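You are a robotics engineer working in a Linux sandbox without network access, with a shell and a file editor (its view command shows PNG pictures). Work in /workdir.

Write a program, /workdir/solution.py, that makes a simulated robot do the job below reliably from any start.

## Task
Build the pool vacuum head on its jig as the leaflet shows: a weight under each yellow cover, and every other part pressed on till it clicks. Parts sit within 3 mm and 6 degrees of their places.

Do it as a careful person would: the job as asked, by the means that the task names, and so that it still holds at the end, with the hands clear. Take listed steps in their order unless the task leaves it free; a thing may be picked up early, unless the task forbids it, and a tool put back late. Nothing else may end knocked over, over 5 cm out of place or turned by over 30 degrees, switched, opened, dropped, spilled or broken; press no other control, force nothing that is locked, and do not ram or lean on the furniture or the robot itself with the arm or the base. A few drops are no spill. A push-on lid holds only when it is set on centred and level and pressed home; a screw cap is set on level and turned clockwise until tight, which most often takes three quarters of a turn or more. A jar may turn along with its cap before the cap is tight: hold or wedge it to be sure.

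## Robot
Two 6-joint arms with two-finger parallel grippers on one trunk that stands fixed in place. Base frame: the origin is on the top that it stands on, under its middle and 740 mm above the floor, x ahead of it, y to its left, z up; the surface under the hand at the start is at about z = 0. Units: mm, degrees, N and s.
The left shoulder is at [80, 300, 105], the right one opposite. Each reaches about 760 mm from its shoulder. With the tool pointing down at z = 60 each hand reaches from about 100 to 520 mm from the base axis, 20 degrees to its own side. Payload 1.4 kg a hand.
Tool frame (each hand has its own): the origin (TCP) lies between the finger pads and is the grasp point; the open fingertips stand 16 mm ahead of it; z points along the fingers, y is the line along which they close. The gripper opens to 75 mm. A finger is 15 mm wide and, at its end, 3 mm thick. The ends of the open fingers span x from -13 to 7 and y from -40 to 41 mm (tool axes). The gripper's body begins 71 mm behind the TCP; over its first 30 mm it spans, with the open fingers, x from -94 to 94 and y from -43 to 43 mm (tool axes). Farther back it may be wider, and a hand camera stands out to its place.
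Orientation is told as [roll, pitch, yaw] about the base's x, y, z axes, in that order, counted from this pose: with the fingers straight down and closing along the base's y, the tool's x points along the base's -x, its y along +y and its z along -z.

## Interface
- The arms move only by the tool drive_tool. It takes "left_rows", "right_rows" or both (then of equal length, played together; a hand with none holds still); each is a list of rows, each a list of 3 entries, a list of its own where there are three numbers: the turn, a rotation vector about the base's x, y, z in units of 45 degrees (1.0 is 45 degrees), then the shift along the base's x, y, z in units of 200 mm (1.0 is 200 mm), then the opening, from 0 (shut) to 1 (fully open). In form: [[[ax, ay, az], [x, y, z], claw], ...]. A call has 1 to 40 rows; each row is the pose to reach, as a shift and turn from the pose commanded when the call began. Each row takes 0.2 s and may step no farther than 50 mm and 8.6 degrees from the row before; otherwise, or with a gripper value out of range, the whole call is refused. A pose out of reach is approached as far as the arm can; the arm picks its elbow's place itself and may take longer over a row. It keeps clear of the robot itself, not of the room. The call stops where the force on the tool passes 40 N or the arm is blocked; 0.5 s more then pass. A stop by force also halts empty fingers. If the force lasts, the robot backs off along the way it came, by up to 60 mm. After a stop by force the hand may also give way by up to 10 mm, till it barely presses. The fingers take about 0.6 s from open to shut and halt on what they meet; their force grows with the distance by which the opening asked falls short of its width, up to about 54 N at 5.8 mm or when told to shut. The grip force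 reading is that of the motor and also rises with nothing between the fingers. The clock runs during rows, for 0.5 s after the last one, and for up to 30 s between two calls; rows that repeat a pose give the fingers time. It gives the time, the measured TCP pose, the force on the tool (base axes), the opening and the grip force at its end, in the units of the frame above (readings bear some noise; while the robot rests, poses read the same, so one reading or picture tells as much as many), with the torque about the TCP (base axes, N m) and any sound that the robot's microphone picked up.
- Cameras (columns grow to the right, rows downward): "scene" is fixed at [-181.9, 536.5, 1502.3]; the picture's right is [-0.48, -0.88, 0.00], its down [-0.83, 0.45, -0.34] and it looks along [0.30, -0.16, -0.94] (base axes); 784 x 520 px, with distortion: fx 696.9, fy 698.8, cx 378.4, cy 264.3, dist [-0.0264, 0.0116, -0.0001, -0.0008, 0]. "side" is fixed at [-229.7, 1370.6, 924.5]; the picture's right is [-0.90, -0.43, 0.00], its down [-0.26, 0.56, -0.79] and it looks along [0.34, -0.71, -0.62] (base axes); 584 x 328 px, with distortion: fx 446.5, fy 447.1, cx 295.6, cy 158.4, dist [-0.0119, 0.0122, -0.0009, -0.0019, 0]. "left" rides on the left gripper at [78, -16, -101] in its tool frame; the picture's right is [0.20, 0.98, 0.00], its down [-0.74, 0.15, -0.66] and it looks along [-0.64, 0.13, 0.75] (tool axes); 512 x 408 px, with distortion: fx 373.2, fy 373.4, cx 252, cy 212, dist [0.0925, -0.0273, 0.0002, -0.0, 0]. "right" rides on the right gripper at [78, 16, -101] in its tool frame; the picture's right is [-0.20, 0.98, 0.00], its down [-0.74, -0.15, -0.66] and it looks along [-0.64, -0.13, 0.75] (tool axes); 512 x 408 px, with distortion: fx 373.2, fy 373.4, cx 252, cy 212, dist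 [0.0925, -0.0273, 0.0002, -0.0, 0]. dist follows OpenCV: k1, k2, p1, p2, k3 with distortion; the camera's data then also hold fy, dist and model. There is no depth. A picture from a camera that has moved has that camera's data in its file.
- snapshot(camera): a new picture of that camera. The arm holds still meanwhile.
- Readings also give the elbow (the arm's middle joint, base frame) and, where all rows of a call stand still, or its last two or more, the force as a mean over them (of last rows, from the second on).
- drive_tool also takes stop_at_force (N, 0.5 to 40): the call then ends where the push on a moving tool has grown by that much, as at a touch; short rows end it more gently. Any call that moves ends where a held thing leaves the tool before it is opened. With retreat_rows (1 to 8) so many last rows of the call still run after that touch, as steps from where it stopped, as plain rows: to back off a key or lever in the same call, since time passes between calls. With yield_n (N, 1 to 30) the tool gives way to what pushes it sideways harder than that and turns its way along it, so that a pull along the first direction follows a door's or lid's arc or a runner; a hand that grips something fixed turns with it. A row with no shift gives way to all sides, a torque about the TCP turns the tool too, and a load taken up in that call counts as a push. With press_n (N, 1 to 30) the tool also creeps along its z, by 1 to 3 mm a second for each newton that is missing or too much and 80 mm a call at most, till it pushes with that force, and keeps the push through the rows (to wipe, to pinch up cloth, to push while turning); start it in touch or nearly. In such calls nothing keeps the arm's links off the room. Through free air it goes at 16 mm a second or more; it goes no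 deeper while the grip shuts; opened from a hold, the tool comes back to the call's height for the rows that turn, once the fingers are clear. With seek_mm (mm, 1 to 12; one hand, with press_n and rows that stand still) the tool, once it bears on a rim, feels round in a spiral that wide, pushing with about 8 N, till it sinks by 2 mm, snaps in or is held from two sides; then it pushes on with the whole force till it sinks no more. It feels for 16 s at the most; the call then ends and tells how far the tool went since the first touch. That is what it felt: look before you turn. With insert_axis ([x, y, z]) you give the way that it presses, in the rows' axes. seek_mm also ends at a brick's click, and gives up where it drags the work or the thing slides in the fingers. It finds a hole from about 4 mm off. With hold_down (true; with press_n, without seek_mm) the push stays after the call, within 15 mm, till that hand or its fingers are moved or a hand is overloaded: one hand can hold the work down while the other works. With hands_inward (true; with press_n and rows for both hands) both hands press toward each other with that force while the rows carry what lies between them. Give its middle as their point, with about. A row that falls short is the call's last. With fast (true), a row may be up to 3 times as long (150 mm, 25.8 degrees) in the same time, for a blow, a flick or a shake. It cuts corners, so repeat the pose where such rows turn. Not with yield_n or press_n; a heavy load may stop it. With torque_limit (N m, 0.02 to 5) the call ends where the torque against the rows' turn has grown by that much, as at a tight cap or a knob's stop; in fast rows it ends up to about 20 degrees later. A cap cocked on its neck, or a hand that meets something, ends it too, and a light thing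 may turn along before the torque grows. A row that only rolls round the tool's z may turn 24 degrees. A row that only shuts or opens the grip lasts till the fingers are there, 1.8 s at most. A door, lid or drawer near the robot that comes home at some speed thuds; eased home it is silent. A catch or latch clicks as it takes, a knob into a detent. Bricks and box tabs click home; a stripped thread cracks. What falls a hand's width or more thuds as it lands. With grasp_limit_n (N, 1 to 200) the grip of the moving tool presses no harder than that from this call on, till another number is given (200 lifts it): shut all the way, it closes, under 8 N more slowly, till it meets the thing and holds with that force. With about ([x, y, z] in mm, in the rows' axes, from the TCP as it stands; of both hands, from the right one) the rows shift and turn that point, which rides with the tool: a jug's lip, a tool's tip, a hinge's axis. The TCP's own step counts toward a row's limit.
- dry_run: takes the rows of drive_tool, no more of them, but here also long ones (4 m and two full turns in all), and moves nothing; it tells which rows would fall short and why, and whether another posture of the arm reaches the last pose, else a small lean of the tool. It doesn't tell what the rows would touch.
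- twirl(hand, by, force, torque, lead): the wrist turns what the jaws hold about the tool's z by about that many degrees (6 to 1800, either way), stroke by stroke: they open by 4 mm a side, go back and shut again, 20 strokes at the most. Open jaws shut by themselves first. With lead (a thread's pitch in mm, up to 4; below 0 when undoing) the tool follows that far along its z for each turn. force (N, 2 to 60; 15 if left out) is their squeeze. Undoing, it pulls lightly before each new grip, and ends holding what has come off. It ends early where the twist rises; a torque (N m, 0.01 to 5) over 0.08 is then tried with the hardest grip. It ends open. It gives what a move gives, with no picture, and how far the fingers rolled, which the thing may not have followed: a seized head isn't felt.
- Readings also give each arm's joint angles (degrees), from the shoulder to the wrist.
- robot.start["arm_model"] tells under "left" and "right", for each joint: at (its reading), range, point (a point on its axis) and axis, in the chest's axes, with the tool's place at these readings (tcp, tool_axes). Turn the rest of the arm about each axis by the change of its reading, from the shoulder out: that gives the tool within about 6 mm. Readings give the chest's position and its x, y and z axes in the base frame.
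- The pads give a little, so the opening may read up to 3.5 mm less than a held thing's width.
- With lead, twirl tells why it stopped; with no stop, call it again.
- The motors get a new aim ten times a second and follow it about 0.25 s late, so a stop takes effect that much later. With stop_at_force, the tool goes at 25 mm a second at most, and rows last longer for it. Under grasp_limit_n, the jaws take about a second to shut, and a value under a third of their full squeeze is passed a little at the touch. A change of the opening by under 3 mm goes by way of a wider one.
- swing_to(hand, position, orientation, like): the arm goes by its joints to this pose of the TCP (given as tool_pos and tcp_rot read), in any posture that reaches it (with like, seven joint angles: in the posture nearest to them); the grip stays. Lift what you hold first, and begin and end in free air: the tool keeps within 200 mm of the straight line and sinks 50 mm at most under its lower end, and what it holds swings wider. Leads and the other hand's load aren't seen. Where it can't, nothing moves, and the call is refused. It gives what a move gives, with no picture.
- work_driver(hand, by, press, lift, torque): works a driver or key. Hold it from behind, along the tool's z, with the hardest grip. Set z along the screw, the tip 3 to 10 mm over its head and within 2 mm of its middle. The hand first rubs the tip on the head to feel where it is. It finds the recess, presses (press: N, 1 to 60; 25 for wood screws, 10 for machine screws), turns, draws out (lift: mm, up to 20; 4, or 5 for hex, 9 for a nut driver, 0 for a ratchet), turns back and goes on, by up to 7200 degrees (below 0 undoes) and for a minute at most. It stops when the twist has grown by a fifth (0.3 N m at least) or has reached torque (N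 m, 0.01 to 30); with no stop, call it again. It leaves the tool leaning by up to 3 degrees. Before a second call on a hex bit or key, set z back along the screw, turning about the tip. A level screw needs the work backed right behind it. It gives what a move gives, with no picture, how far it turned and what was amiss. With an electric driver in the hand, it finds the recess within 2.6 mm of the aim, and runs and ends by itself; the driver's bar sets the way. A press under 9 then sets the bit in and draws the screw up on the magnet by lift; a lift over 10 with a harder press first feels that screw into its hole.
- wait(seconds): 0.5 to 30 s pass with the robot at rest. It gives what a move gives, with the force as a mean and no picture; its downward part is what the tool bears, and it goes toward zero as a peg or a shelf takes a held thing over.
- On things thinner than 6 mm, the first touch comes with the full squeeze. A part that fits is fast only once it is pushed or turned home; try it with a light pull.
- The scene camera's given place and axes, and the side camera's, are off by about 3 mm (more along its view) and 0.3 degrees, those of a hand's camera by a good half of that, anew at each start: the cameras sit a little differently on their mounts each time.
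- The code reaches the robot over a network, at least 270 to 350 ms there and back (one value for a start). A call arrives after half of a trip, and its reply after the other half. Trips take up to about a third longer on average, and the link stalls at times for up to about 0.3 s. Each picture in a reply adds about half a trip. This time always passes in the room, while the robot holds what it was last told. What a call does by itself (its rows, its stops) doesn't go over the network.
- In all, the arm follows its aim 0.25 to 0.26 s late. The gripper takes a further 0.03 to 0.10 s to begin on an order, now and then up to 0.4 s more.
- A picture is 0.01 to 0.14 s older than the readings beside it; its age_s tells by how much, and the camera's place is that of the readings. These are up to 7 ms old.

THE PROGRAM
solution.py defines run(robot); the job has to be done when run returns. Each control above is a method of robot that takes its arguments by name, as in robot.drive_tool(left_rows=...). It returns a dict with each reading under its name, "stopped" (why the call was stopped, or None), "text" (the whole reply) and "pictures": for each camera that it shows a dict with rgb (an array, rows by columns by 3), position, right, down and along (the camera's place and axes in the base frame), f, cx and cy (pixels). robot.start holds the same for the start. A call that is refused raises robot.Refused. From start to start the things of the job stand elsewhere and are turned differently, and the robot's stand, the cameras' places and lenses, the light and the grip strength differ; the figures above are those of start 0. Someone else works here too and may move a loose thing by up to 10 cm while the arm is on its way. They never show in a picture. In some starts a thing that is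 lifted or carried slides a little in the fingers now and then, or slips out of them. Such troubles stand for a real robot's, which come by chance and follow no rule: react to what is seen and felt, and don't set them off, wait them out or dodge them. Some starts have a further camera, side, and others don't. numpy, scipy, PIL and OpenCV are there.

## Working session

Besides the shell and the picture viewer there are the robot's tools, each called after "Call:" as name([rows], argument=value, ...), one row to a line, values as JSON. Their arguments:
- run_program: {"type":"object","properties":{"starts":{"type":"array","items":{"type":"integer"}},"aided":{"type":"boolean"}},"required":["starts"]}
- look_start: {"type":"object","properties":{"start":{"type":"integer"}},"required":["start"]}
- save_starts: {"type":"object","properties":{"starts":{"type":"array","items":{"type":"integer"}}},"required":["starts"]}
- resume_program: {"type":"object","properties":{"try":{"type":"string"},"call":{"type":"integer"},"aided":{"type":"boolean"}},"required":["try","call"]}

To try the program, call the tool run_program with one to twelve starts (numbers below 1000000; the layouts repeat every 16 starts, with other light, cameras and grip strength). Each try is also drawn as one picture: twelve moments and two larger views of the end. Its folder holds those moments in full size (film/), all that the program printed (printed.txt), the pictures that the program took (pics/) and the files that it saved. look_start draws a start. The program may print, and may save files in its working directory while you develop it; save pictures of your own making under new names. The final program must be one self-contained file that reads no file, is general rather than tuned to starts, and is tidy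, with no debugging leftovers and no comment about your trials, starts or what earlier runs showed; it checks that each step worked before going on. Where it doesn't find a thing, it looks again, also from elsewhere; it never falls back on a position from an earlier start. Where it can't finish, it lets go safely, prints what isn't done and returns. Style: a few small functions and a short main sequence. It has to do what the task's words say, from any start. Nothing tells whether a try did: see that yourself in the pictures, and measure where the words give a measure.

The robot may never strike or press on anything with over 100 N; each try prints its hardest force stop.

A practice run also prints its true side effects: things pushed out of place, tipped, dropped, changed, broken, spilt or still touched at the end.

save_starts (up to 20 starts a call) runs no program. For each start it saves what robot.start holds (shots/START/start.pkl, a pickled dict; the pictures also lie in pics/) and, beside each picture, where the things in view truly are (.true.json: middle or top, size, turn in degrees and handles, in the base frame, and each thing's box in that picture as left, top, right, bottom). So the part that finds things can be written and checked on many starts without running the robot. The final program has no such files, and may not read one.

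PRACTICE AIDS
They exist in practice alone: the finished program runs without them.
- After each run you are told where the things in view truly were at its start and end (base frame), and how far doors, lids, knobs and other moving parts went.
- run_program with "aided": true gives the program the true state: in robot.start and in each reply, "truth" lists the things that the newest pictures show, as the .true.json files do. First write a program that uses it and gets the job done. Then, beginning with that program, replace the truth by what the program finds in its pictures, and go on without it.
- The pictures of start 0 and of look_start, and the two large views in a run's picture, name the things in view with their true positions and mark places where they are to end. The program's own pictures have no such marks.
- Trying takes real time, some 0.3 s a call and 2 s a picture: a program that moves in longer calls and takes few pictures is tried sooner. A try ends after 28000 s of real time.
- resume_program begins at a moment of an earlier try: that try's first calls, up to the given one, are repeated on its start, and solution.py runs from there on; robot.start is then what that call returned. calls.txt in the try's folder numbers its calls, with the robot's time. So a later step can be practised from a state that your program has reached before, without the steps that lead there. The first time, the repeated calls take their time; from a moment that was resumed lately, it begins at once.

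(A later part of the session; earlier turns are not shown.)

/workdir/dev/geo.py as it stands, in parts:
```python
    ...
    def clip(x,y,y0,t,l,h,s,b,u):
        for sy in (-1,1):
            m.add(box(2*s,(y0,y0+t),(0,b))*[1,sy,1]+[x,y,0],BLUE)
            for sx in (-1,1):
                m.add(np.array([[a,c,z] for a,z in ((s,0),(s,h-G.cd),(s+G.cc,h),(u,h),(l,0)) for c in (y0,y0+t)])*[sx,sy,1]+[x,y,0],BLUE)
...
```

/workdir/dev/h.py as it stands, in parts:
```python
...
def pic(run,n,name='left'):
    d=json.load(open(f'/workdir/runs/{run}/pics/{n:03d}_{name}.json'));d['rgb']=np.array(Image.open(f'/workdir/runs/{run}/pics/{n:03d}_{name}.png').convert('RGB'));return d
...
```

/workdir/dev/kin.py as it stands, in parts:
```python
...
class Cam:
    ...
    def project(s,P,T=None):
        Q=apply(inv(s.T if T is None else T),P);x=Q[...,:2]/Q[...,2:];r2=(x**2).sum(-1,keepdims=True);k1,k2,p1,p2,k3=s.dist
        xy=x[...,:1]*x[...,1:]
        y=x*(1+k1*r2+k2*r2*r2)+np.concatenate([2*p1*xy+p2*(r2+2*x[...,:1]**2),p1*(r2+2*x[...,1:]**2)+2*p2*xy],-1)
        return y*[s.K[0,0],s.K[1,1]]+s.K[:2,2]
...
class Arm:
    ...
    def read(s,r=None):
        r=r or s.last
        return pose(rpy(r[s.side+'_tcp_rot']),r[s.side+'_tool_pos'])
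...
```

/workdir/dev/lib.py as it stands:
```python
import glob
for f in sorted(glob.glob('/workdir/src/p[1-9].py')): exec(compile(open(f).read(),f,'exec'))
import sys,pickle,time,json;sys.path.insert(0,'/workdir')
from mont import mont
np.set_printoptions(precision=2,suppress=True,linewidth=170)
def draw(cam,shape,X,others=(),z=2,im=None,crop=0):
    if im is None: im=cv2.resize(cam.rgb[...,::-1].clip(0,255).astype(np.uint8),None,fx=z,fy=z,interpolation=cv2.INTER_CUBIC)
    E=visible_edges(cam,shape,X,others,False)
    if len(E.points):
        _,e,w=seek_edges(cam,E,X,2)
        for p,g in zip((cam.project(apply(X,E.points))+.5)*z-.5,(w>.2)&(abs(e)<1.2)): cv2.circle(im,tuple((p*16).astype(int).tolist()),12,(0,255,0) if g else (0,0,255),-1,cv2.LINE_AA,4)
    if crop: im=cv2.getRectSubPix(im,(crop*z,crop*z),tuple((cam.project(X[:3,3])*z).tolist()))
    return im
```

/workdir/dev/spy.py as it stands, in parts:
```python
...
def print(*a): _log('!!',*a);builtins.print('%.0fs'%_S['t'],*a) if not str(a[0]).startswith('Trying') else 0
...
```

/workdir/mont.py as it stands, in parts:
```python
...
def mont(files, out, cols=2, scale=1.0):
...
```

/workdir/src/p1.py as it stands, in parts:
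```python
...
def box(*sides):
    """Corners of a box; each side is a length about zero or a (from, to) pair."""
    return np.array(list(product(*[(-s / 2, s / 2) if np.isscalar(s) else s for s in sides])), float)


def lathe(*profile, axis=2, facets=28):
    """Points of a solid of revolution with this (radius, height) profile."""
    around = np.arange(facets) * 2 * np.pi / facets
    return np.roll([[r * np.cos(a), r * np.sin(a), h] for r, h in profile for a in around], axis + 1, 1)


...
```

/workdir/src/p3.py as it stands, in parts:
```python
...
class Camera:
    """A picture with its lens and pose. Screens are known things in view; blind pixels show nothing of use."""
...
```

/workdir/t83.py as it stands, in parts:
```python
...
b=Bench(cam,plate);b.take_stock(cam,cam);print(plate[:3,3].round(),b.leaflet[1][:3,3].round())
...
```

```bash
cd /workdir; cat src/p3.py src/p4.py; cat t83.py; cat dev/h.py; cat sol_stub.py
```

```text
# ---------------------------------------------------------------- cameras, and fitting a shape's edges to a picture

def white_balanced(rgb):
    logs = np.log(rgb[::4, ::4].reshape(-1, 3) + 10)
    casts = logs - logs.mean(1, keepdims=True)
    greys = casts[(np.ptp(casts, axis=1) < .25) & (logs.min(1) > np.log(90)) & (logs.max(1) < np.log(255))]
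    return rgb / np.exp(np.median(np.r_[greys, np.zeros((500, 3), np.float32)], 0))


class Camera:
    """A picture with its lens and pose. Screens are known things in view; blind pixels show nothing of use."""

    def __init__(self, picture):
        self.rgb = white_balanced(picture['rgb'].astype(np.float32))
        self.smooth = cv2.GaussianBlur(self.rgb, (0, 0), .6)
        self.focal = np.array([picture['f'], picture.get('fy', picture['f'])])
        self.centre = np.array([picture['cx'], picture['cy']])
        self.dist = np.array(picture.get('dist', np.zeros(5)), float)
        self.pose = shift(*picture['position'])
        self.pose[:3, :3] = Rotation.from_matrix(np.c_[picture['right'], picture['down'], picture['along']]).as_matrix()
        self.level = np.median(np.log(self.rgb + 10))
        self.screens, self.blind = [], np.zeros(self.rgb.shape[:2], np.uint8)

    @property
    def eye(self):
        return self.pose[:3, 3]

    def project(self, points):
        local = (points - self.eye) @ self.pose[:3, :3]
        x = np.clip(local[..., :2] / np.maximum(local[..., 2:], 1), -1.2, 1.2)
        r2, xy = (x ** 2).sum(-1, keepdims=True), x[..., :1] * x[..., 1:]
        k1, k2, p1, p2, k3 = self.dist
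        x = x * (1 + r2 * (k1 + r2 * (k2 + r2 * k3))) + 2 * xy * [p1, p2] + (r2 + 2 * x ** 2) * [p2, p1]
        return x * self.focal + self.centre

    def colours(self, pixels, image=None):
        image = self.smooth if image is None else image
        return cv2.remap(image, pixels.astype(np.float32), None, cv2.INTER_LINEAR, borderMode=cv2.BORDER_REPLICATE)

    def shows(self, points):
        pixels = self.project(points).round().astype(int)
        inner = np.clip(pixels, 4, np.subtract(self.blind.shape[::-1], 5))
        return (pixels == inner).all(-1) & (self.blind[inner[..., 1], inner[..., 0]] == 0)

    def blind_to(self, points):
        cv2.fillConvexPoly(self.blind, cv2.convexHull(self.project(points).round().astype(np.int32)), 1)


FROM_AFAR = 12, 8, 5, 3, 2  # pixels across which edges are sought, round by round, where a pose is known only roughly


@dataclass
class Edges:
    """Visible edge points of a shape, with the colour step to expect across each."""
    points: np.ndarray
    along: np.ndarray
    steps: np.ndarray
    grey: np.ndarray


def visible_edges(camera, shape, X, others, bold):
    points, vectors = apply(X, shape.edges[:, 0]), shape.edges[:, 1:] @ X[:3, :3].T
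    rays = unit(points - camera.eye)
    slope, facing_a, facing_b = (vectors * rays[:, None]).sum(2).T
    sharp = (vectors[:, 1] * vectors[:, 2]).sum(1) < .85
    keep = np.flatnonzero((sharp | (facing_a * facing_b < 0)) & (abs(slope) < .95) & camera.shows(points))
    rays, distance = rays[keep], norm(points[keep] - camera.eye, axis=1)
    aside = unit(np.cross(rays, vectors[keep, 0])) * 1.2 / camera.focal[0]
    traced = trace([(shape, X), *others, *camera.screens], camera.eye, unit(np.r_[rays + aside, rays - aside]))
    depth, colour, paint, which = [a.reshape(2, len(keep), *a.shape[1:]) for a in traced]
    colour *= np.where(depth > distance + 2.5, .8, 1)[..., None]
    step = colour[0] - colour[1]
    grey = np.isin(paint, (WHITE, STEEL, METAL, TABLE)).all(0)
    step = np.where((grey & (paint[0] != paint[1]))[:, None], np.copysign(30, step[:, :1]), step)
    step -= step.mean(1, keepdims=True) * ((paint[0] == YELLOW) != (paint[1] == YELLOW))[:, None]
    slack = np.where(sharp[keep], 3, 12) + distance * .012
    in_view = (depth.min(0) > distance - slack) & ((abs(depth - distance) < slack) & (which == 0)).any(0)
    good = in_view & (norm(step, axis=1) > 15)
    if bold:
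        good &= (paint != BLUE).any(0)
    return Edges(shape.edges[keep[good], 0], shape.edges[keep[good], 1], unit(step[good]), grey[good])


def seek_edges(camera, edges, X, reach):
    """Looks across each edge point for its step; gives the normals, the offsets found and their weights."""
    points = apply(X, edges.points)
    pixels = camera.project(points)
    normals = unit(camera.project(points + .1 * unit(np.cross(points - camera.eye, edges.along @ X[:3, :3].T))) - pixels)
    offsets = np.arange(-reach - 2, reach + 3)
    across = pixels[:, None] + offsets[:, None] * normals[:, None]
    profile = sum(camera.colours(across + side * normals[:, None, ::-1] * [1, -1]) for side in (-1.5, 0, 1.5)) / 3
    profile = (profile * edges.steps[:, None]).sum(2)
    rise = profile[:, 2:] - profile[:, :-2]
    rise = np.where(edges.grey[:, None], np.maximum(rise, -.7 * rise), rise)
    before, at, after, offsets = rise[:, :-2], rise[:, 1:-1], rise[:, 2:], offsets[2:-2]
    merit = np.where((at >= before) & (at > after) & (at > 3), np.sqrt(abs(at)) * np.exp(-.8 * (offsets / reach) ** 2), 0)
    best = np.arange(len(points)), merit.argmax(1)
    before, at, after, found = before[best], at[best], after[best], merit[best] > 0
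    fine = np.where(found, .5 * (before - after) / np.minimum(before - 2 * at + after, -1e-6), 0)
    return normals, offsets[best[1]] + fine, np.clip(at / 25, 0, 1) * found


def fit(camera, shape, X, prior, others=(), reaches=(8, 5, 3, 2), anchor=None):
    """Refines the pose X, held to the anchor by the prior; also gives the share of edges that agree."""
    anchor = X if anchor is None else anchor
    for reach in reaches:
        edges = visible_edges(camera, shape, X, others, bold=reach > 4)
        if len(edges.points) < 12:
            return X, 0
        for _ in range(3):
            normals, offsets, weights = seek_edges(camera, edges, X, reach)
            found = camera.project(apply(X, edges.points)) + offsets[:, None] * normals
            for _ in range(3):
                points = apply(X, edges.points)
                error = ((found - camera.project(points)) * normals).sum(1)
                local = (points - camera.eye) @ camera.pose[:3, :3]
                pull = np.c_[normals, -(normals * local[:, :2]).sum(1) / local[:, 2]] * camera.focal[0] / local[:, 2:]
                pull = pull @ camera.pose[:3, :3].T @ X[:3, :3]
                slopes = np.c_[pull, np.radians(np.cross(edges.points, pull))]
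                weighted = slopes.T * .3 * weights / (1 + (4 * error / reach) ** 2)
                X = X @ nudge(np.linalg.solve(weighted @ slopes + prior, weighted @ error - prior @ twist(inv(anchor) @ X)))
    _, offsets, weights = seek_edges(camera, edges, X, 2)
    return X, np.mean(weights * (abs(offsets) < 1.2))


# ---------------------------------------------------------------- finding parts in a picture

GRAIN = 1.6  # mm to a pixel of the patches that are compared


def tints(rgb):
    """Log brightness, warmth, and how yellow and how otherwise coloured each pixel is."""
    red, green, blue = np.moveaxis(np.log(rgb + 10), -1, 0)
    warmth = red - blue
    yellow = np.clip((np.minimum(warmth, warmth - 2.2 * (red - green)) - .45) / .3, 0, 1)
    return (red + green + blue) / 3, warmth, yellow, np.clip((abs(warmth + .04) - .22) / .14, 0, 1) * (1 - yellow)


def contours(rgb):
    """Four channels that tell the direction of edges, with and without their sign, whatever the light."""
    light, warmth, yellow, coloured = tints(rgb)
    light, warmth = [cv2.Sobel(a, -1, 1, 0) / 8 + 1j * cv2.Sobel(a, -1, 0, 1) / 8 for a in (light, warmth / 2)]
    signed = .7 * light / np.hypot(abs(light), .06) * (1 - cv2.dilate(yellow + coloured, np.ones((3, 3))))
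    plain = (light ** 2 + warmth ** 2) / (abs(light) ** 2 + abs(warmth) ** 2 + .04 ** 2)
    return np.array([signed.real, signed.imag, plain.real, plain.imag], np.float32)


def sight_lines(azimuth, elevation, distance, reach):
    """A square of vectors from the eye, across the line of sight."""
    steps = np.arange(-int(reach / GRAIN), int(reach / GRAIN) + 1) * GRAIN
    axes = (turn(z=azimuth) @ turn(y=elevation))[:3, :3].T
    return axes[0] * distance - steps[:, None] * axes[1] - steps[:, None, None] * axes[2]


def tone(rgb, level):
    """How much brighter than the bench each grey pixel is; yellow counts as bright."""
    light, _, yellow, coloured = tints(rgb)
    return np.clip(light - level, -1, .5) * (1 - yellow - coloured) + yellow


def picture_of(shape, X, eye, lines):
    """How a shape would look along these lines, with its contact shadow: the layers that likeness compares."""
    _, colour, _, which = trace([(shape, X)], eye, unit(lines.reshape(-1, 3)))
    inside = (which == 0).reshape(lines.shape[:2]).astype(np.float32)
    rgb = colour.reshape(lines.shape) * (1 - .45 * cv2.GaussianBlur(inside, (0, 0), 3) * (1 - inside))[..., None]
    rgb = cv2.GaussianBlur(rgb.astype(np.float32), (0, 0), .7)
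    lines, tones, around = contours(rgb), tone(rgb, tints(PAINT[TABLE])[0]), cv2.dilate(inside, np.ones((5, 5)))
    return np.array([*lines, (lines ** 2).sum(0), around, tones, tones ** 2, cv2.dilate(around, np.ones((7, 7))),
                     inside / (inside.sum() + 1)], np.float16)


@lru_cache(maxsize=30)
def templates(kind, elevation, distance):
    lines = sight_lines(0, elevation, distance, kind.shape.radius * distance / (distance - kind.shape.radius / 2) + 7)
    eye = -lines[len(lines) // 2, len(lines) // 2]
    poses = [(index, turn(z=yaw) @ rest) for index, (rest, yaws) in enumerate(kind.rests) for yaw in yaws]
    return poses, np.array([picture_of(kind.shape, X, eye, lines) for _, X in poses])


def bearing(camera, point):
    """Azimuth, elevation and distance of the line of sight to a point."""
    line = point - camera.eye
    return np.degrees(np.arctan2(line[1], line[0])), np.degrees(np.arcsin(-unit(line)[2])), norm(line)


def evidence_of(camera, kind, lines):
    """What the camera shows along these lines, as spectra of the layers that likeness compares."""
    distance = norm(lines, axis=2).min()
    blur = .4 * GRAIN * camera.focal[0] / distance
    image = cv2.GaussianBlur(camera.rgb, (0, 0), blur) if blur > .5 else camera.rgb
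    rgb = camera.colours(camera.project(camera.eye + lines), image)
    clear = trace(camera.screens, camera.eye, unit(lines.reshape(-1, 3)))[0].reshape(rgb.shape[:2]) > distance + 30
    seen = cv2.erode((clear & camera.shows(camera.eye + lines)).astype(np.float32), np.ones((3, 3)))
    light, _, yellow, coloured = tints(rgb)
    bench = light[(seen > 0) & (yellow + coloured < .1)]
    level = np.median(np.r_[bench, np.full(max(1, light.size // 2 - len(bench)), camera.level)])
    found, tones = contours(cv2.GaussianBlur(rgb, (0, 0), .5)) * seen, tone(rgb, level) * seen
    wrong = cv2.erode(1 - yellow if kind is COVER else yellow + coloured, np.ones((4, 4))) * seen
    layers = np.array([*found, seen, (found ** 2).sum(0), tones, seen, tones ** 2, wrong], np.float32)
    return fft.rfft2(layers, [fft.next_fast_len(len(lines), True)] * 2)


def likeness(evidence, picture, places):
    """How well a picture matches the evidence at each place of a square; 1 is perfect."""
    size, picture = [evidence.shape[1]] * 2, picture.astype(np.float32)
    products = evidence * fft.rfft2(picture, size).conj()
    sums = fft.irfft2(np.r_[[products[:4].sum(0)], products[4:]], size)[:, :places, :places]
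    shared, expected, present, shared_tone, expected_tone, present_tone, miscoloured = sums
    least, least_tone = .7 * picture[[4, 7]].sum((1, 2))
    expected = np.maximum(expected, least)
    outline = shared / np.sqrt(expected * np.maximum(present, expected))
    return .6 * outline + .8 * shared_tone / (np.maximum(expected_tone, least_tone) + present_tone) - .8 * miscoloured


def search(camera, kind, point, reach, ground):
    """(likeness, pose) of the best place near a point for each way the kind can lie, best first."""
    azimuth, elevation, distance = bearing(camera, point)
    poses, pictures = templates(kind, 8 * round(elevation / 8), min(1.3 ** round(np.log(distance) / np.log(1.3)), 1000))
    margin = pictures.shape[-1] // 2
    lines = sight_lines(azimuth, elevation, distance, reach + margin * GRAIN)
    evidence, found = evidence_of(camera, kind, lines), []
    for (rest, X), picture in zip(poses, pictures):
        scores = likeness(evidence, picture, len(lines) - 2 * margin)
        row, column = np.unravel_index(scores.argmax(), scores.shape)
        line, spot, X = lines[row + margin, column + margin], point, turn(z=azimuth) @ X
        corners = apply(X, kind.shape.points)
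        foot = corners[corners[:, 2] < corners[:, 2].min() + 3].mean(0)
        for _ in range(2):
            spot = camera.eye + line * (ground.at(spot + foot) + kind.height(X) - camera.eye[2]) / min(line[2], -1)
        found.append((scores.max() - .05 * bool(rest), shift(*spot) @ X))
    return sorted(found, key=lambda item: -item[0])


def top_view(camera, plate, z, step=4):
    """Points of the bench on a level grid, their colours and which of them are seen."""
    x, y = np.meshgrid(np.arange(-30, plate[0, 3] + 375, step), np.arange(-230, plate[1, 3] + 570, step), indexing='ij')
    points = np.dstack([x, y, np.full(x.shape, z)])
    return points, camera.colours(camera.project(points)), camera.shows(points)


def change(before, camera, points):
    """How much two pictures differ at each point of a grid, and where both show it."""
    old, new = (np.log(one.colours(one.project(points)) + 10) - one.level for one in (before, camera))
    seen = before.shows(points) & camera.shows(points)
    return abs(new - old).mean(-1) * seen, seen


def changed(before, camera, part):
    """Whether two pictures differ at a part's place; None where they do not both show it."""
    points = part.kind.shape.points
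    differences, seen = change(before, camera, apply(part.pose, np.r_[points, points / 2])[None])
    return differences.sum() > .06 * seen.sum() if seen.mean() > .4 else None


def spots(camera, plate, before):
    """(point, kinds) of whatever stands out as yellow, bright or dark, or is new since an earlier picture."""
    points, rgb, seen = top_view(camera, plate, 15)
    light, _, yellow, coloured = tints(rgb)
    grey = ((1 - yellow - coloured) * seen).astype(np.float32)
    usual = np.median(np.r_[light[grey > .9], camera.level])
    excess, share = (cv2.GaussianBlur(layer, (0, 0), 14) for layer in ((light - usual).clip(-.3, .3) * grey, grey))
    level = usual + excess / (share + .05)
    contrast = (light - level) * grey
    novelty, _ = change(before or camera, camera, points)
    for sign, size, least, kinds in ((yellow * seen, 3, .3, [COVER]), (contrast, 1.5, .07, [WHEEL, CUFF]),
                                     (-contrast, 2, .09, [WEIGHT]), (-contrast, 2.5, .2, [HANDLE]), (novelty, 3, .1, KINDS)):
        sign = cv2.GaussianBlur(np.maximum(sign, 0).astype(np.float32), (0, 0), size)
        peaks = (sign >= cv2.dilate(sign, np.ones((11, 11)))) & (sign > least)
        yield from ((point, kinds) for point in points[peaks])


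def detect(camera, plate, ground, kinds, before):
    """Everything in the picture that could be a part of these kinds. A find is the likelier if an earlier picture
    lacks it and, as a wheel can be hardly brighter than the bench, if its edges fit."""
    for point, likely in spots(camera, plate, before):
        for kind in likely:
            if kind in kinds:
                score, X = search(camera, kind, point, .8 * kind.shape.radius + 6, ground)[0]
                part = Part(kind, X, score, found=X, picture=before and camera)
                if before and score > .35 and changed(before, camera, part):
                    part.likeness += .2
                if kind is WHEEL and .3 < score < .5:
                    part.likeness += max(0, fit(camera, kind.shape, X, belief(4, 4, 4, 6, 6, 6), reaches=(5, 3, 2))[1] - .6)
                yield part


def overlap(camera, a, b):
    """Whether either part covers the other's middle in the picture."""
    return any(cv2.pointPolygonTest(cv2.convexHull(camera.project(apply(one.pose, one.kind.shape.points)).astype(np.float32)),
                                    camera.project(other.pose[:3, 3]).tolist(), False) >= 0 for one, other in ((a, b), (b, a)))


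def find_plate(camera, guess, reach):
    """Places the plate by its blue outline, within a reach of a guess, and then by its edges."""
    steps = np.arange(-reach - 210, reach + 210, 3) + 1.5
    grid = np.stack(np.meshgrid(steps, steps, [0], indexing='ij'), -1)[:, :, 0]
    inner = grid[reach // 3:-reach // 3, reach // 3:-reach // 3]
    holes = norm(inner[:, :, None, :2] - np.array([*WINDOWS, RING]), axis=3).min(2) <= 12
    outline = (abs(inner) < [90, 180, 1]).all(2) & ~holes
    best = []
    for yaw in range(-15, 16, 2):
        points = apply(guess @ turn(z=yaw), grid)
        blue = ((tints(camera.colours(camera.project(points)))[1] < -.4) - .5) * camera.shows(points)
        scores = cv2.matchTemplate(blue.astype(np.float32), outline.astype(np.float32) - .5, cv2.TM_CCORR)
        offset = np.multiply(np.unravel_index(scores.argmax(), scores.shape), 3) - reach
        best.append((scores.max(), guess @ turn(z=yaw) @ shift(*offset)))
    return max(best, key=lambda item: item[0])[1]


def find_flat(camera, shape, guess):
    """Places something that lies on the table near a guess."""
    fits = [fit(camera, shape, guess @ shift(x, y), belief(20, 20, .1, .1, .1, 4), reaches=(10, 6, 4, 3, 2))
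            for x, y in product((0, -18, 18), repeat=2)]
    return max(fits, key=lambda found: found[1] - apart(found[0], guess) / 500)[0]
exec(open('dev/h.py').read())
run=sys.argv[1];ns=list(map(int,sys.argv[2:]))
def fake_arm():
    a=Arm.__new__(Arm);a.calibration=Calibration();a.gap=a.opening=75;a.held=None;return a
def scene(n,lookout=0):
    class R:
        def snapshot(s,camera): return {'pictures':{'scene':pic(run,n,'scene')}}
    a=fake_arm();a.robot=R();a.reading=forward(LOOKOUTS[lookout]);return a.look_from('scene')
cam=scene(ns[0]);print(cam.eye.round())
plate=find_plate(cam,shift(300,350,PLATE_TOP),210);plate,sc=fit(cam,PLATE,plate,belief(10,10,.1,.1,.1,3),[(JIG,plate)],(5,3,2))
b=Bench(cam,plate);b.take_stock(cam,cam);print(plate[:3,3].round(),b.leaflet[1][:3,3].round())
print([(p.kind.name[:3],p.pose[:2,3].round().astype(int).tolist(),round(float(p.likeness),2)) for p in b.loose])
ims=[]
for i,n in enumerate(ns):
    c=scene(n,int(i==2));b.loose=[];b.take_stock(c,None)
    print(n,sorted([(round(float(p.likeness),2),p.pose[:2,3].round().astype(int).tolist()) for p in detect(c,plate,b.ground,[WEIGHT],None) if p.likeness>.3])[::-1])
    im=c.rgb[...,::-1].clip(0,255).astype(np.uint8).copy();im[c.blind>0]=im[c.blind>0]*[.6,.6,1]+[0,0,0]
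    for p in b.loose: cv2.putText(im,p.kind.name[:2],tuple(c.project(p.pose[:3,3]).astype(int).tolist()),0,.4,(255,0,0),1)
    ims.append(im)
mont(ims[1:],'v/a.png',2,1)
exec(open('/workdir/dev/lib.py').read())
from PIL import Image
def pic(run,n,name='left'):
    d=json.load(open(f'/workdir/runs/{run}/pics/{n:03d}_{name}.json'));d['rgb']=np.array(Image.open(f'/workdir/runs/{run}/pics/{n:03d}_{name}.png').convert('RGB'));return d
import os
def callpic(run,c):
    calls=[int(l.split()[0]) for l in open(f'runs/{run}/calls.txt') if 'snapshot' in l]
    pics=sorted((int(f.split('_')[0]),f.split('_')[1][:-4]) for f in os.listdir(f'runs/{run}/pics') if f.endswith('.png'))
    return pic(run,*pics[calls.index(c)-len(calls)])
def cam_at(run,n,pose,tool,gap):
    c=Camera(callpic(run,n));c.pose=pose;c.screens=[(fingers(round(gap)),tool)];c.blind[360:]=1;return c
def hviews(run):
    X,cams=pickle.load(open(f'runs/{run}/handle.pkl','rb'));return X,[cam_at(run,n,p,t,g) for p,t,g,n in cams]
def shape_of(n):
    v=globals().get(n);return v.shape if isinstance(v,Kind) else v
def logged(run,n):
    pose,tool,gap,keep=pickle.load(open(f'runs/{run}/f{n:04d}.pkl','rb'))
    return cam_at(run,n,pose,tool,gap),tool,[(shape_of(a),X0,X,[(shape_of(s),Y) for s,Y in o if s]) for a,X0,X,o in keep]
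import glob
def dump_at(run,n):
    f=[x for x in sorted(glob.glob(f'runs/{run}/b*.pkl')) if int(x[-8:-4])>=n]
    return pickle.load(open(f[0],'rb'))
def restore(run,n):
    d=dump_at(run,n);b=Bench.__new__(Bench);b.plate=d['plate'];b.leaflet=(LEAFLET,d['leaflet'])
    b.fixtures=[(PLATE,b.plate),(JIG,b.plate),(RACK,d['boards'][0]),(NEST,d['boards'][1])]
    b.ground=Relief(b.fixtures);b.room=Relief([b.leaflet,(WALL,b.plate),(ROBOT,ORIGIN)],b.ground)
    P=lambda L:[Part(KINDS[k],X,l,X,m) for k,X,l,m in L]
    b.loose,b.seated,b.ghosts,b.shunned,b.first_picture=P(d['loose']),P(d['seated']),[],d['shunned'],None
    a=Arm.__new__(Arm);a.calibration=Calibration();vars(a.calibration).update(d['cal']);a.reading=a.command=d['reading'];a.gap=d['gap'];a.opening=75
    a.held=d['held'] and P(d['held'])[0];a.lead=np.zeros(3);a.follow=lambda w:print('follow',*[q.round() for q in w])
    return a,b
def limiting(a,g,o,rel,m=.5):
    tool=a.calibration.tool(g);finger = FINGER_DOTS + np.multiply.outer(o, [[0, .5, 0]])
    for name,dots,r,below in [('f',apply(tool,np.concatenate([finger, finger * [1, -1, 1]], -2)),2,.5),('h',apply(tool,HAND_DOTS),12,3)]+[('l',apply(fr,d),40,38) for fr,d in zip(links(g),LINK_DOTS)]:
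        h=dots[:,2]-rel.at(dots,r+m)-below;print('   ',name,h.min().round(1),dots[h.argmin()].round(),end='')
    print()
import sys; sys.path.insert(0,'/workdir/dev')
from exp import run
```

```bash
cd /workdir; ls runs/040* -d; for s in 209 213 214 216; do echo == $s; cat runs/040_start$s/printed.txt | uniq -c | head -50; done; cat dev/res.py; cat dev/res_extra.py; ls dev
```

```text
runs/040_start208
runs/040_start209
runs/040_start212
runs/040_start213
runs/040_start214
runs/040_start215
runs/040_start216
runs/040_start217
runs/040_start218
runs/040_start219
runs/040_start220
runs/040_start223
== 209
      1 Trying again: stopped in row 4 (left hand): the held thing left the tool; the commanded pose is now the measured one.
     30 Trying again: no way to take a wheel to its seat.
      1 Not fitted: 1 x wheel, 1 x hose cuff, 1 x handle.
== 213
      1 Trying again: the weight is not where it was seen.
     29 Trying again: no way to take a weight to its seat.
      1 Not fitted: 1 x weight, 4 x cover, 8 x wheel, 1 x hose cuff, 1 x handle.
== 214
      1 Trying again: the cover slipped out.
      1 Trying again: stopped in row 2 (left hand): the force on the tool passed its limit at 41 N (the readings are from after the stop); the commanded pose is now the measured one.
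      1 Trying again: stopped in row 1 (left hand): the force on the tool passed its limit at 42 N (the readings are from after the stop); the commanded pose is now the measured one.
      2 Trying again: stopped in row 1 (left hand): the force on the tool passed its limit at 46 N (the readings are from after the stop); the commanded pose is now the measured one.
     24 Trying again: the cover is still in the hand.
      1 Not fitted: 2 x cover, 8 x wheel, 1 x hose cuff, 1 x handle.
== 216
      5 Trying again: the weight is not where it was seen.
      1 Trying again: no way to take a weight to its seat.
      2 Trying again: the weight is not where it was seen.
     12 Trying again: no way to take a weight to its seat.
      1 Trying again: the weight is not where it was seen.
      9 Trying again: the weight cannot be taken as it lies.
      1 Not fitted: 2 x weight, 4 x cover, 8 x wheel, 1 x hose cuff, 1 x handle.
# resume from a dump: dev/res.txt holds "RUN CALL"
exec(open('/workdir/dev/lib.py').read())
exec(open('/workdir/dev/spy.py').read())
import os
def _run(robot):
    r,n=open('/workdir/dev/res.txt').read().split()[:2];here=os.getcwd();os.chdir('/workdir');H={};exec(open('dev/h.py').read(),H)
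    d=H['dump_at'](r,int(n));first=H['callpic'](r,min(int(l.split()[0]) for l in open(f'runs/{r}/calls.txt') if 'snapshot' in l));os.chdir(here)
    arm=Arm(robot) if 'left_tcp_rot' in robot.start else None
    if arm is None:
        robot.start=robot.r.wait(seconds=.5);arm=Arm(robot)
    vars(arm.calibration).update(d['cal']);arm.opening=min(75,arm.gap)
    b=Bench.__new__(Bench);b.plate=d['plate'];b.leaflet=(LEAFLET,d['leaflet'])
    b.fixtures=[(PLATE,b.plate),(JIG,b.plate),(RACK,d['boards'][0]),(NEST,d['boards'][1])]
    b.ground=Relief(b.fixtures);b.room=Relief([b.leaflet,(WALL,b.plate),(ROBOT,ORIGIN)],b.ground)
    P=lambda L:[Part(KINDS[k],X,l,X,m) for k,X,l,m in L]
    b.loose,b.seated,b.ghosts,b.shunned,b.first_picture=P(d['loose']),P(d['seated']),[],[],Camera(first)
    globals().update(arm=arm,bench=b);exec(open('/workdir/dev/res_extra.py').read(),globals())
import json
P=json.load(open('/workdir/dev/res.json'))
def _shot(arm,tag,X=None):
    c=arm.look();im=c.rgb[...,::-1].clip(0,255).astype(np.uint8).copy()
    Y,s=fit(c,WHEEL.shape,X,belief(4,4,4,6,6,6),(),FROM_AFAR);W=inv(arm.tool)@Y
    _log('   shot',_S['n'],tag,'gap',arm.gap,'F',_S['last']['left_grip_force'],W[:3,3].round(1),W[:3,1].round(2),'%.2f'%s,'tipface %.1f'%(([-1.8,-14,16]-W[:3,3])@W[:3,1]*np.sign(W[0,1])-7),'q2 %.0f'%arm.joints[2])
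    cv2.putText(im,'%d %s gap %.1f'%(_S['n'],tag,arm.gap),(110,85),0,.6,(0,0,255),2);cv2.imwrite('g%04d.jpg'%_S['n'],im);return s
part=min(bench.parts(WHEEL),key=lambda p:apart(p.pose,shift(625,711)))
move=plan(arm,bench,[part],bench.plate@shift(*WHEEL.seats[-1]),aside=True)
arm.robot.drive_tool(left_rows=arm.rows([arm.command]),grasp_limit_n=P['limit'])
for d in P['depths']:
    move=close_in(arm,bench,prepare(arm,bench,move));_log('depth',d,_mv(move)[:100],'opening',arm.opening)
    a=part.pose[:3,1]*[1,1,0];a*=np.sign(a[1])
    arm.settle(shift(*a*d)@move.tool);_shot(arm,'down',part.pose)
    arm.set_jaws(*np.arange(arm.opening - 4, move.grip.width - 4, -4), 0);_shot(arm,'shut',part.pose)
    if arm.gap<20: break
    arm.set_jaws(arm.gap-1,arm.gap+3,50)
    if _shot(arm,'open',part.pose)<.4: break
    arm.move(shift(z=HOVER)@arm.tool)
__pycache__
ba.py
ba2.py
ed.py
eng.py
exp.py
exp1.py
exp2.py
geo.py
guard.py
h.py
kin.py
lib.py
res.json
res.py
res.txt
res_extra.py
spy.py
```

```bash
cd /workdir; python t83.py 040_start216 4 180 183; python - <<'E'
exec(open('dev/h.py').read())
import cv2
ims=[]
for r in ['040_start216','040_start214','040_start213','040_start209']:
    p=pic(r,4,'scene') if os.path.exists(f'runs/{r}/pics/004_scene.png') else None
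    print(r,np.round(p['position']))
    ims.append(p['rgb'][...,::-1].copy())
mont(ims,'v/b.png',2,1)
E
```

```text
[-194.   -0. 1496.]
[266. 352.  25.] [486. 323.  -0.]
[('cov', [411, 112], 0.92), ('cov', [290, -49], 0.92), ('cov', [447, 26], 0.92), ('wei', [381, -97], 0.86), ('hos', [434, 409], 0.64), ('cov', [424, 297], 0.81), ('wei', [472, -94], 0.81), ('whe', [167, 729], 0.71), ('whe', [583, 599], 0.69), ('whe', [215, 809], 0.68), ('whe', [521, 703], 0.67), ('whe', [253, 669], 0.64), ('whe', [426, 806], 0.61), ('han', [349, 569], 0.58), ('whe', [324, 800], 0.57), ('whe', [46, 616], 0.53), ('wei', [345, 805], 0.52), ('wei', [444, 385], 0.5)]
4 [(0.86, [381, -97]), (0.81, [472, -94]), (0.54, [378, 597]), (0.53, [358, 580]), (0.52, [345, 805]), (0.5, [444, 385]), (0.49, [676, 84]), (0.49, [459, 383]), (0.46, [550, 702]), (0.46, [446, 805]), (0.45, [347, -179]), (0.44, [-38, 84]), (0.43, [366, 401]), (0.43, [366, 205]), (0.41, [382, 210]), (0.39, [383, 521]), (0.39, [367, 405]), (0.39, [163, 720]), (0.38, [597, 585]), (0.38, [235, 809]), (0.37, [346, -73]), (0.36, [382, 513]), (0.32, [474, 545]), (0.32, [313, 145]), (0.31, [487, 307]), (0.31, [367, 500]), (0.31, [197, 145]), (0.3, [365, 299])]
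180 [(0.68, [267, 215]), (0.68, [266, 215]), (0.54, [378, 597]), (0.54, [359, 580]), (0.52, [345, 805]), (0.49, [676, 84]), (0.49, [459, 383]), (0.49, [444, 385]), (0.46, [446, 805]), (0.46, [348, -179]), (0.45, [550, 702]), (0.45, [347, -180]), (0.44, [-38, 84]), (0.43, [366, 401]), (0.42, [382, 210]), (0.39, [367, 405]), (0.39, [163, 720]), (0.38, [597, 585]), (0.38, [235, 809]), (0.36, [382, 513]), (0.35, [364, 200]), (0.33, [330, -67]), (0.32, [487, 307]), (0.32, [315, 144]), (0.31, [474, 545]), (0.31, [367, 500]), (0.31, [365, 298]), (0.31, [197, 145])]
183 [(0.53, [378, 597]), (0.53, [345, 805]), (0.52, [358, 580]), (0.51, [458, 384]), (0.5, [444, 385]), (0.49, [676, 82]), (0.46, [550, 702]), (0.46, [446, 805]), (0.44, [194, 735]), (0.43, [-38, 84]), (0.42, [366, 401]), (0.42, [349, -181]), (0.42, [348, -181]), (0.42, [146, 267]), (0.4, [367, 405]), (0.39, [476, 106]), (0.39, [146, 247]), (0.39, [48, 615]), (0.38, [597, 585]), (0.37, [382, 513]), (0.37, [234, 807]), (0.37, [220, 146]), (0.35, [367, 500]), (0.32, [487, 307]), (0.32, [332, -64])]
040_start216 [-194.   -0. 1496.]
040_start214 [  30.   64. 1215.]
040_start213 [  14.  335. 1245.]
040_start209 [-116.  655. 1487.]
```

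View /workdir/v/b.png

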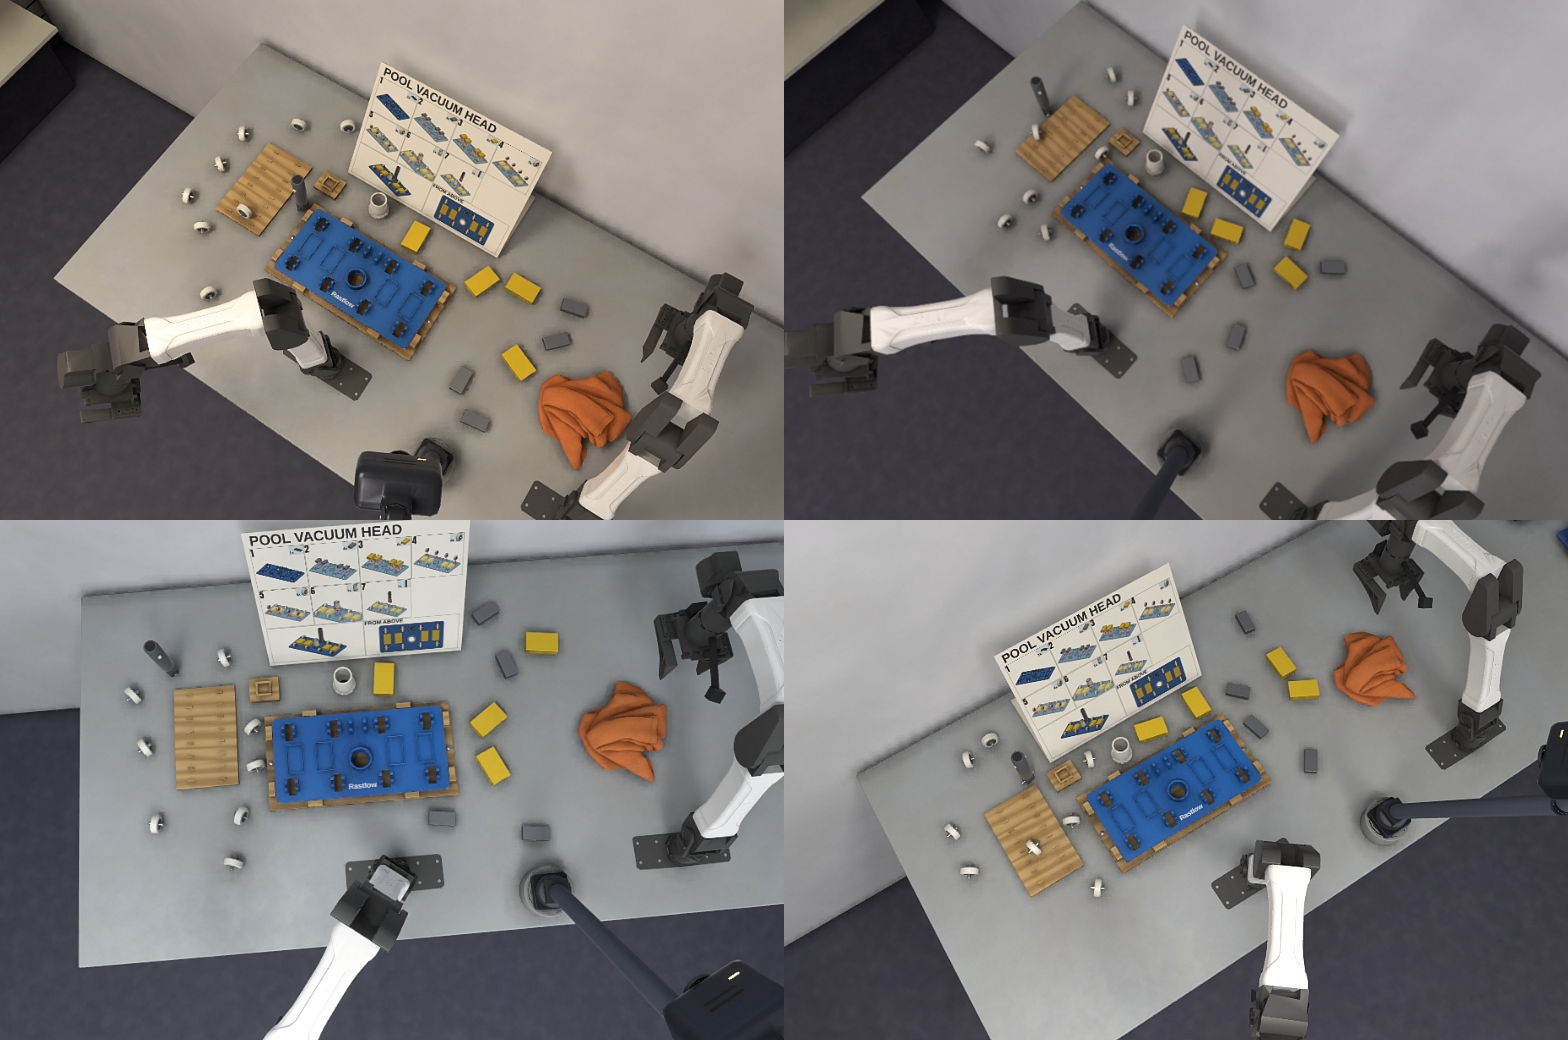

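```bash
cd /workdir; python - <<'E'
exec(open('dev/h.py').read())
C={s:Camera(pic(f'040_start{s}',4,'scene')) for s in (216,214,213,209)}
def tri(obs):
    f=lambda p:np.concatenate([C[s].project(p)-np.array(px) for s,px in obs.items()])
    r=least_squares(f,[0,0,500.]);return r.x.round(),r.fun.round()
print(tri({216:(420,460),213:(735,452),209:(774,240)}))
print(tri({216:(430,455),214:(392,447),213:(550,368),209:(603,298)}))
ims=[]
for s,c in C.items():
    im=c.rgb[...,::-1].clip(0,255).astype(np.uint8).copy()
    M=np.r_[lathe((35,100)),lathe((35,900))-[150,0,0]]
    cv2.polylines(im,[cv2.convexHull(c.project(M).astype(np.int32))],True,(0,0,255))
    M=lathe((60, 0), (60, 60), (40, 150))
    cv2.polylines(im,[cv2.convexHull(c.project(M).astype(np.int32))],True,(0,255,0))
    M=box((-220,-100),130,(880,1000))
    cv2.polylines(im,[cv2.convexHull(c.project(M).astype(np.int32))],True,(255,0,0))
    ims.append(im[200:,300:])
mont(ims,'v/b.png',2,1)
E
```

```text
(array([-91.,   7., 640.]), array([  0.,   8., -13.,   5.,   4., -19.]))
(array([ 6.,  7., 64.]), array([-1.,  2., -1.,  2., -3., -0., -0., -5.]))
```

View /workdir/v/b.png

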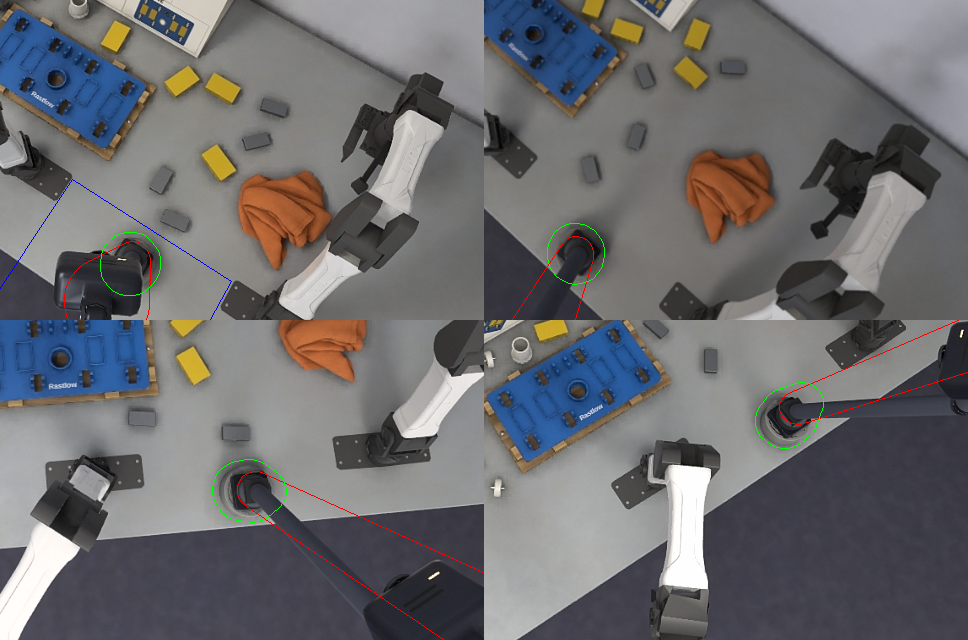

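```bash
cd /workdir; ls runs/040_start214; grep -n "" runs/040_start214/calls.txt | awk 'length>0' | cut -c1-220 | tail -130 | head -70; cat runs/040_start214/printed.txt | head -5
```

```text
calls.txt
film
film.png
pics
printed.txt
solution.py
403:403 698.4 s drive_tool
404:404 700.0 s drive_tool
405:405 703.8 s drive_tool
406:406 704.1 s snapshot
407:407 706.0 s drive_tool
408:408 707.0 s drive_tool
409:409 707.4 s snapshot
410:410 709.0 s drive_tool
411:411 710.6 s drive_tool
412:412 714.9 s drive_tool
413:413 715.2 s snapshot
414:414 717.1 s drive_tool
415:415 718.1 s drive_tool
416:416 719.1 s drive_tool
417:417 720.1 s drive_tool
418:418 721.2 s drive_tool
419:419 722.2 s drive_tool
420:420 723.2 s drive_tool
421:421 724.2 s drive_tool
422:422 725.3 s drive_tool
423:423 726.3 s drive_tool
424:424 727.4 s drive_tool
425:425 729.2 s drive_tool
426:426 730.9 s drive_tool
427:427 736.5 s drive_tool
428:428 739.9 s drive_tool
429:429 740.2 s snapshot
430:430 747.7 s drive_tool
431:431 749.6 s drive_tool
432:432 749.9 s snapshot
433:433 756.3 s drive_tool
434:434 756.6 s snapshot
435:435 758.5 s drive_tool
436:436 759.9 s drive_tool
437:437 760.9 s drive_tool
438:438 761.9 s drive_tool
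439:439 762.9 s drive_tool
440:440 763.3 s snapshot
441:441 764.6 s drive_tool
442:442 765.9 s drive_tool
443:443 768.4 s drive_tool
444:444 770.0 s drive_tool
445:445 774.2 s drive_tool
446:446 774.5 s snapshot
447:447 776.4 s drive_tool
448:448 777.5 s drive_tool
449:449 777.8 s snapshot
450:450 779.3 s drive_tool
451:451 780.4 s drive_tool
452:452 780.7 s snapshot
453:453 782.1 s drive_tool
454:454 783.1 s drive_tool
455:455 783.4 s snapshot
456:456 785.0 s drive_tool
457:457 786.0 s drive_tool
458:458 787.3 s drive_tool
459:459 788.5 s drive_tool
460:460 789.5 s drive_tool
461:461 790.8 s drive_tool
462:462 792.0 s drive_tool
463:463 793.0 s drive_tool
464:464 794.1 s drive_tool
465:465 795.4 s drive_tool
466:466 796.4 s drive_tool
467:467 797.6 s drive_tool
468:468 798.8 s drive_tool
469:469 799.8 s drive_tool
470:470 801.0 s drive_tool
471:471 802.3 s drive_tool
472:472 803.3 s drive_tool
Trying again: the cover slipped out.
Trying again: stopped in row 2 (left hand): the force on the tool passed its limit at 41 N (the readings are from after the stop); the commanded pose is now the measured one.
Trying again: stopped in row 1 (left hand): the force on the tool passed its limit at 42 N (the readings are from after the stop); the commanded pose is now the measured one.
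Trying again: stopped in row 1 (left hand): the force on the tool passed its limit at 46 N (the readings are from after the stop); the commanded pose is now the measured one.
Trying again: stopped in row 1 (left hand): the force on the tool passed its limit at 46 N (the readings are from after the stop); the commanded pose is now the measured one.
```

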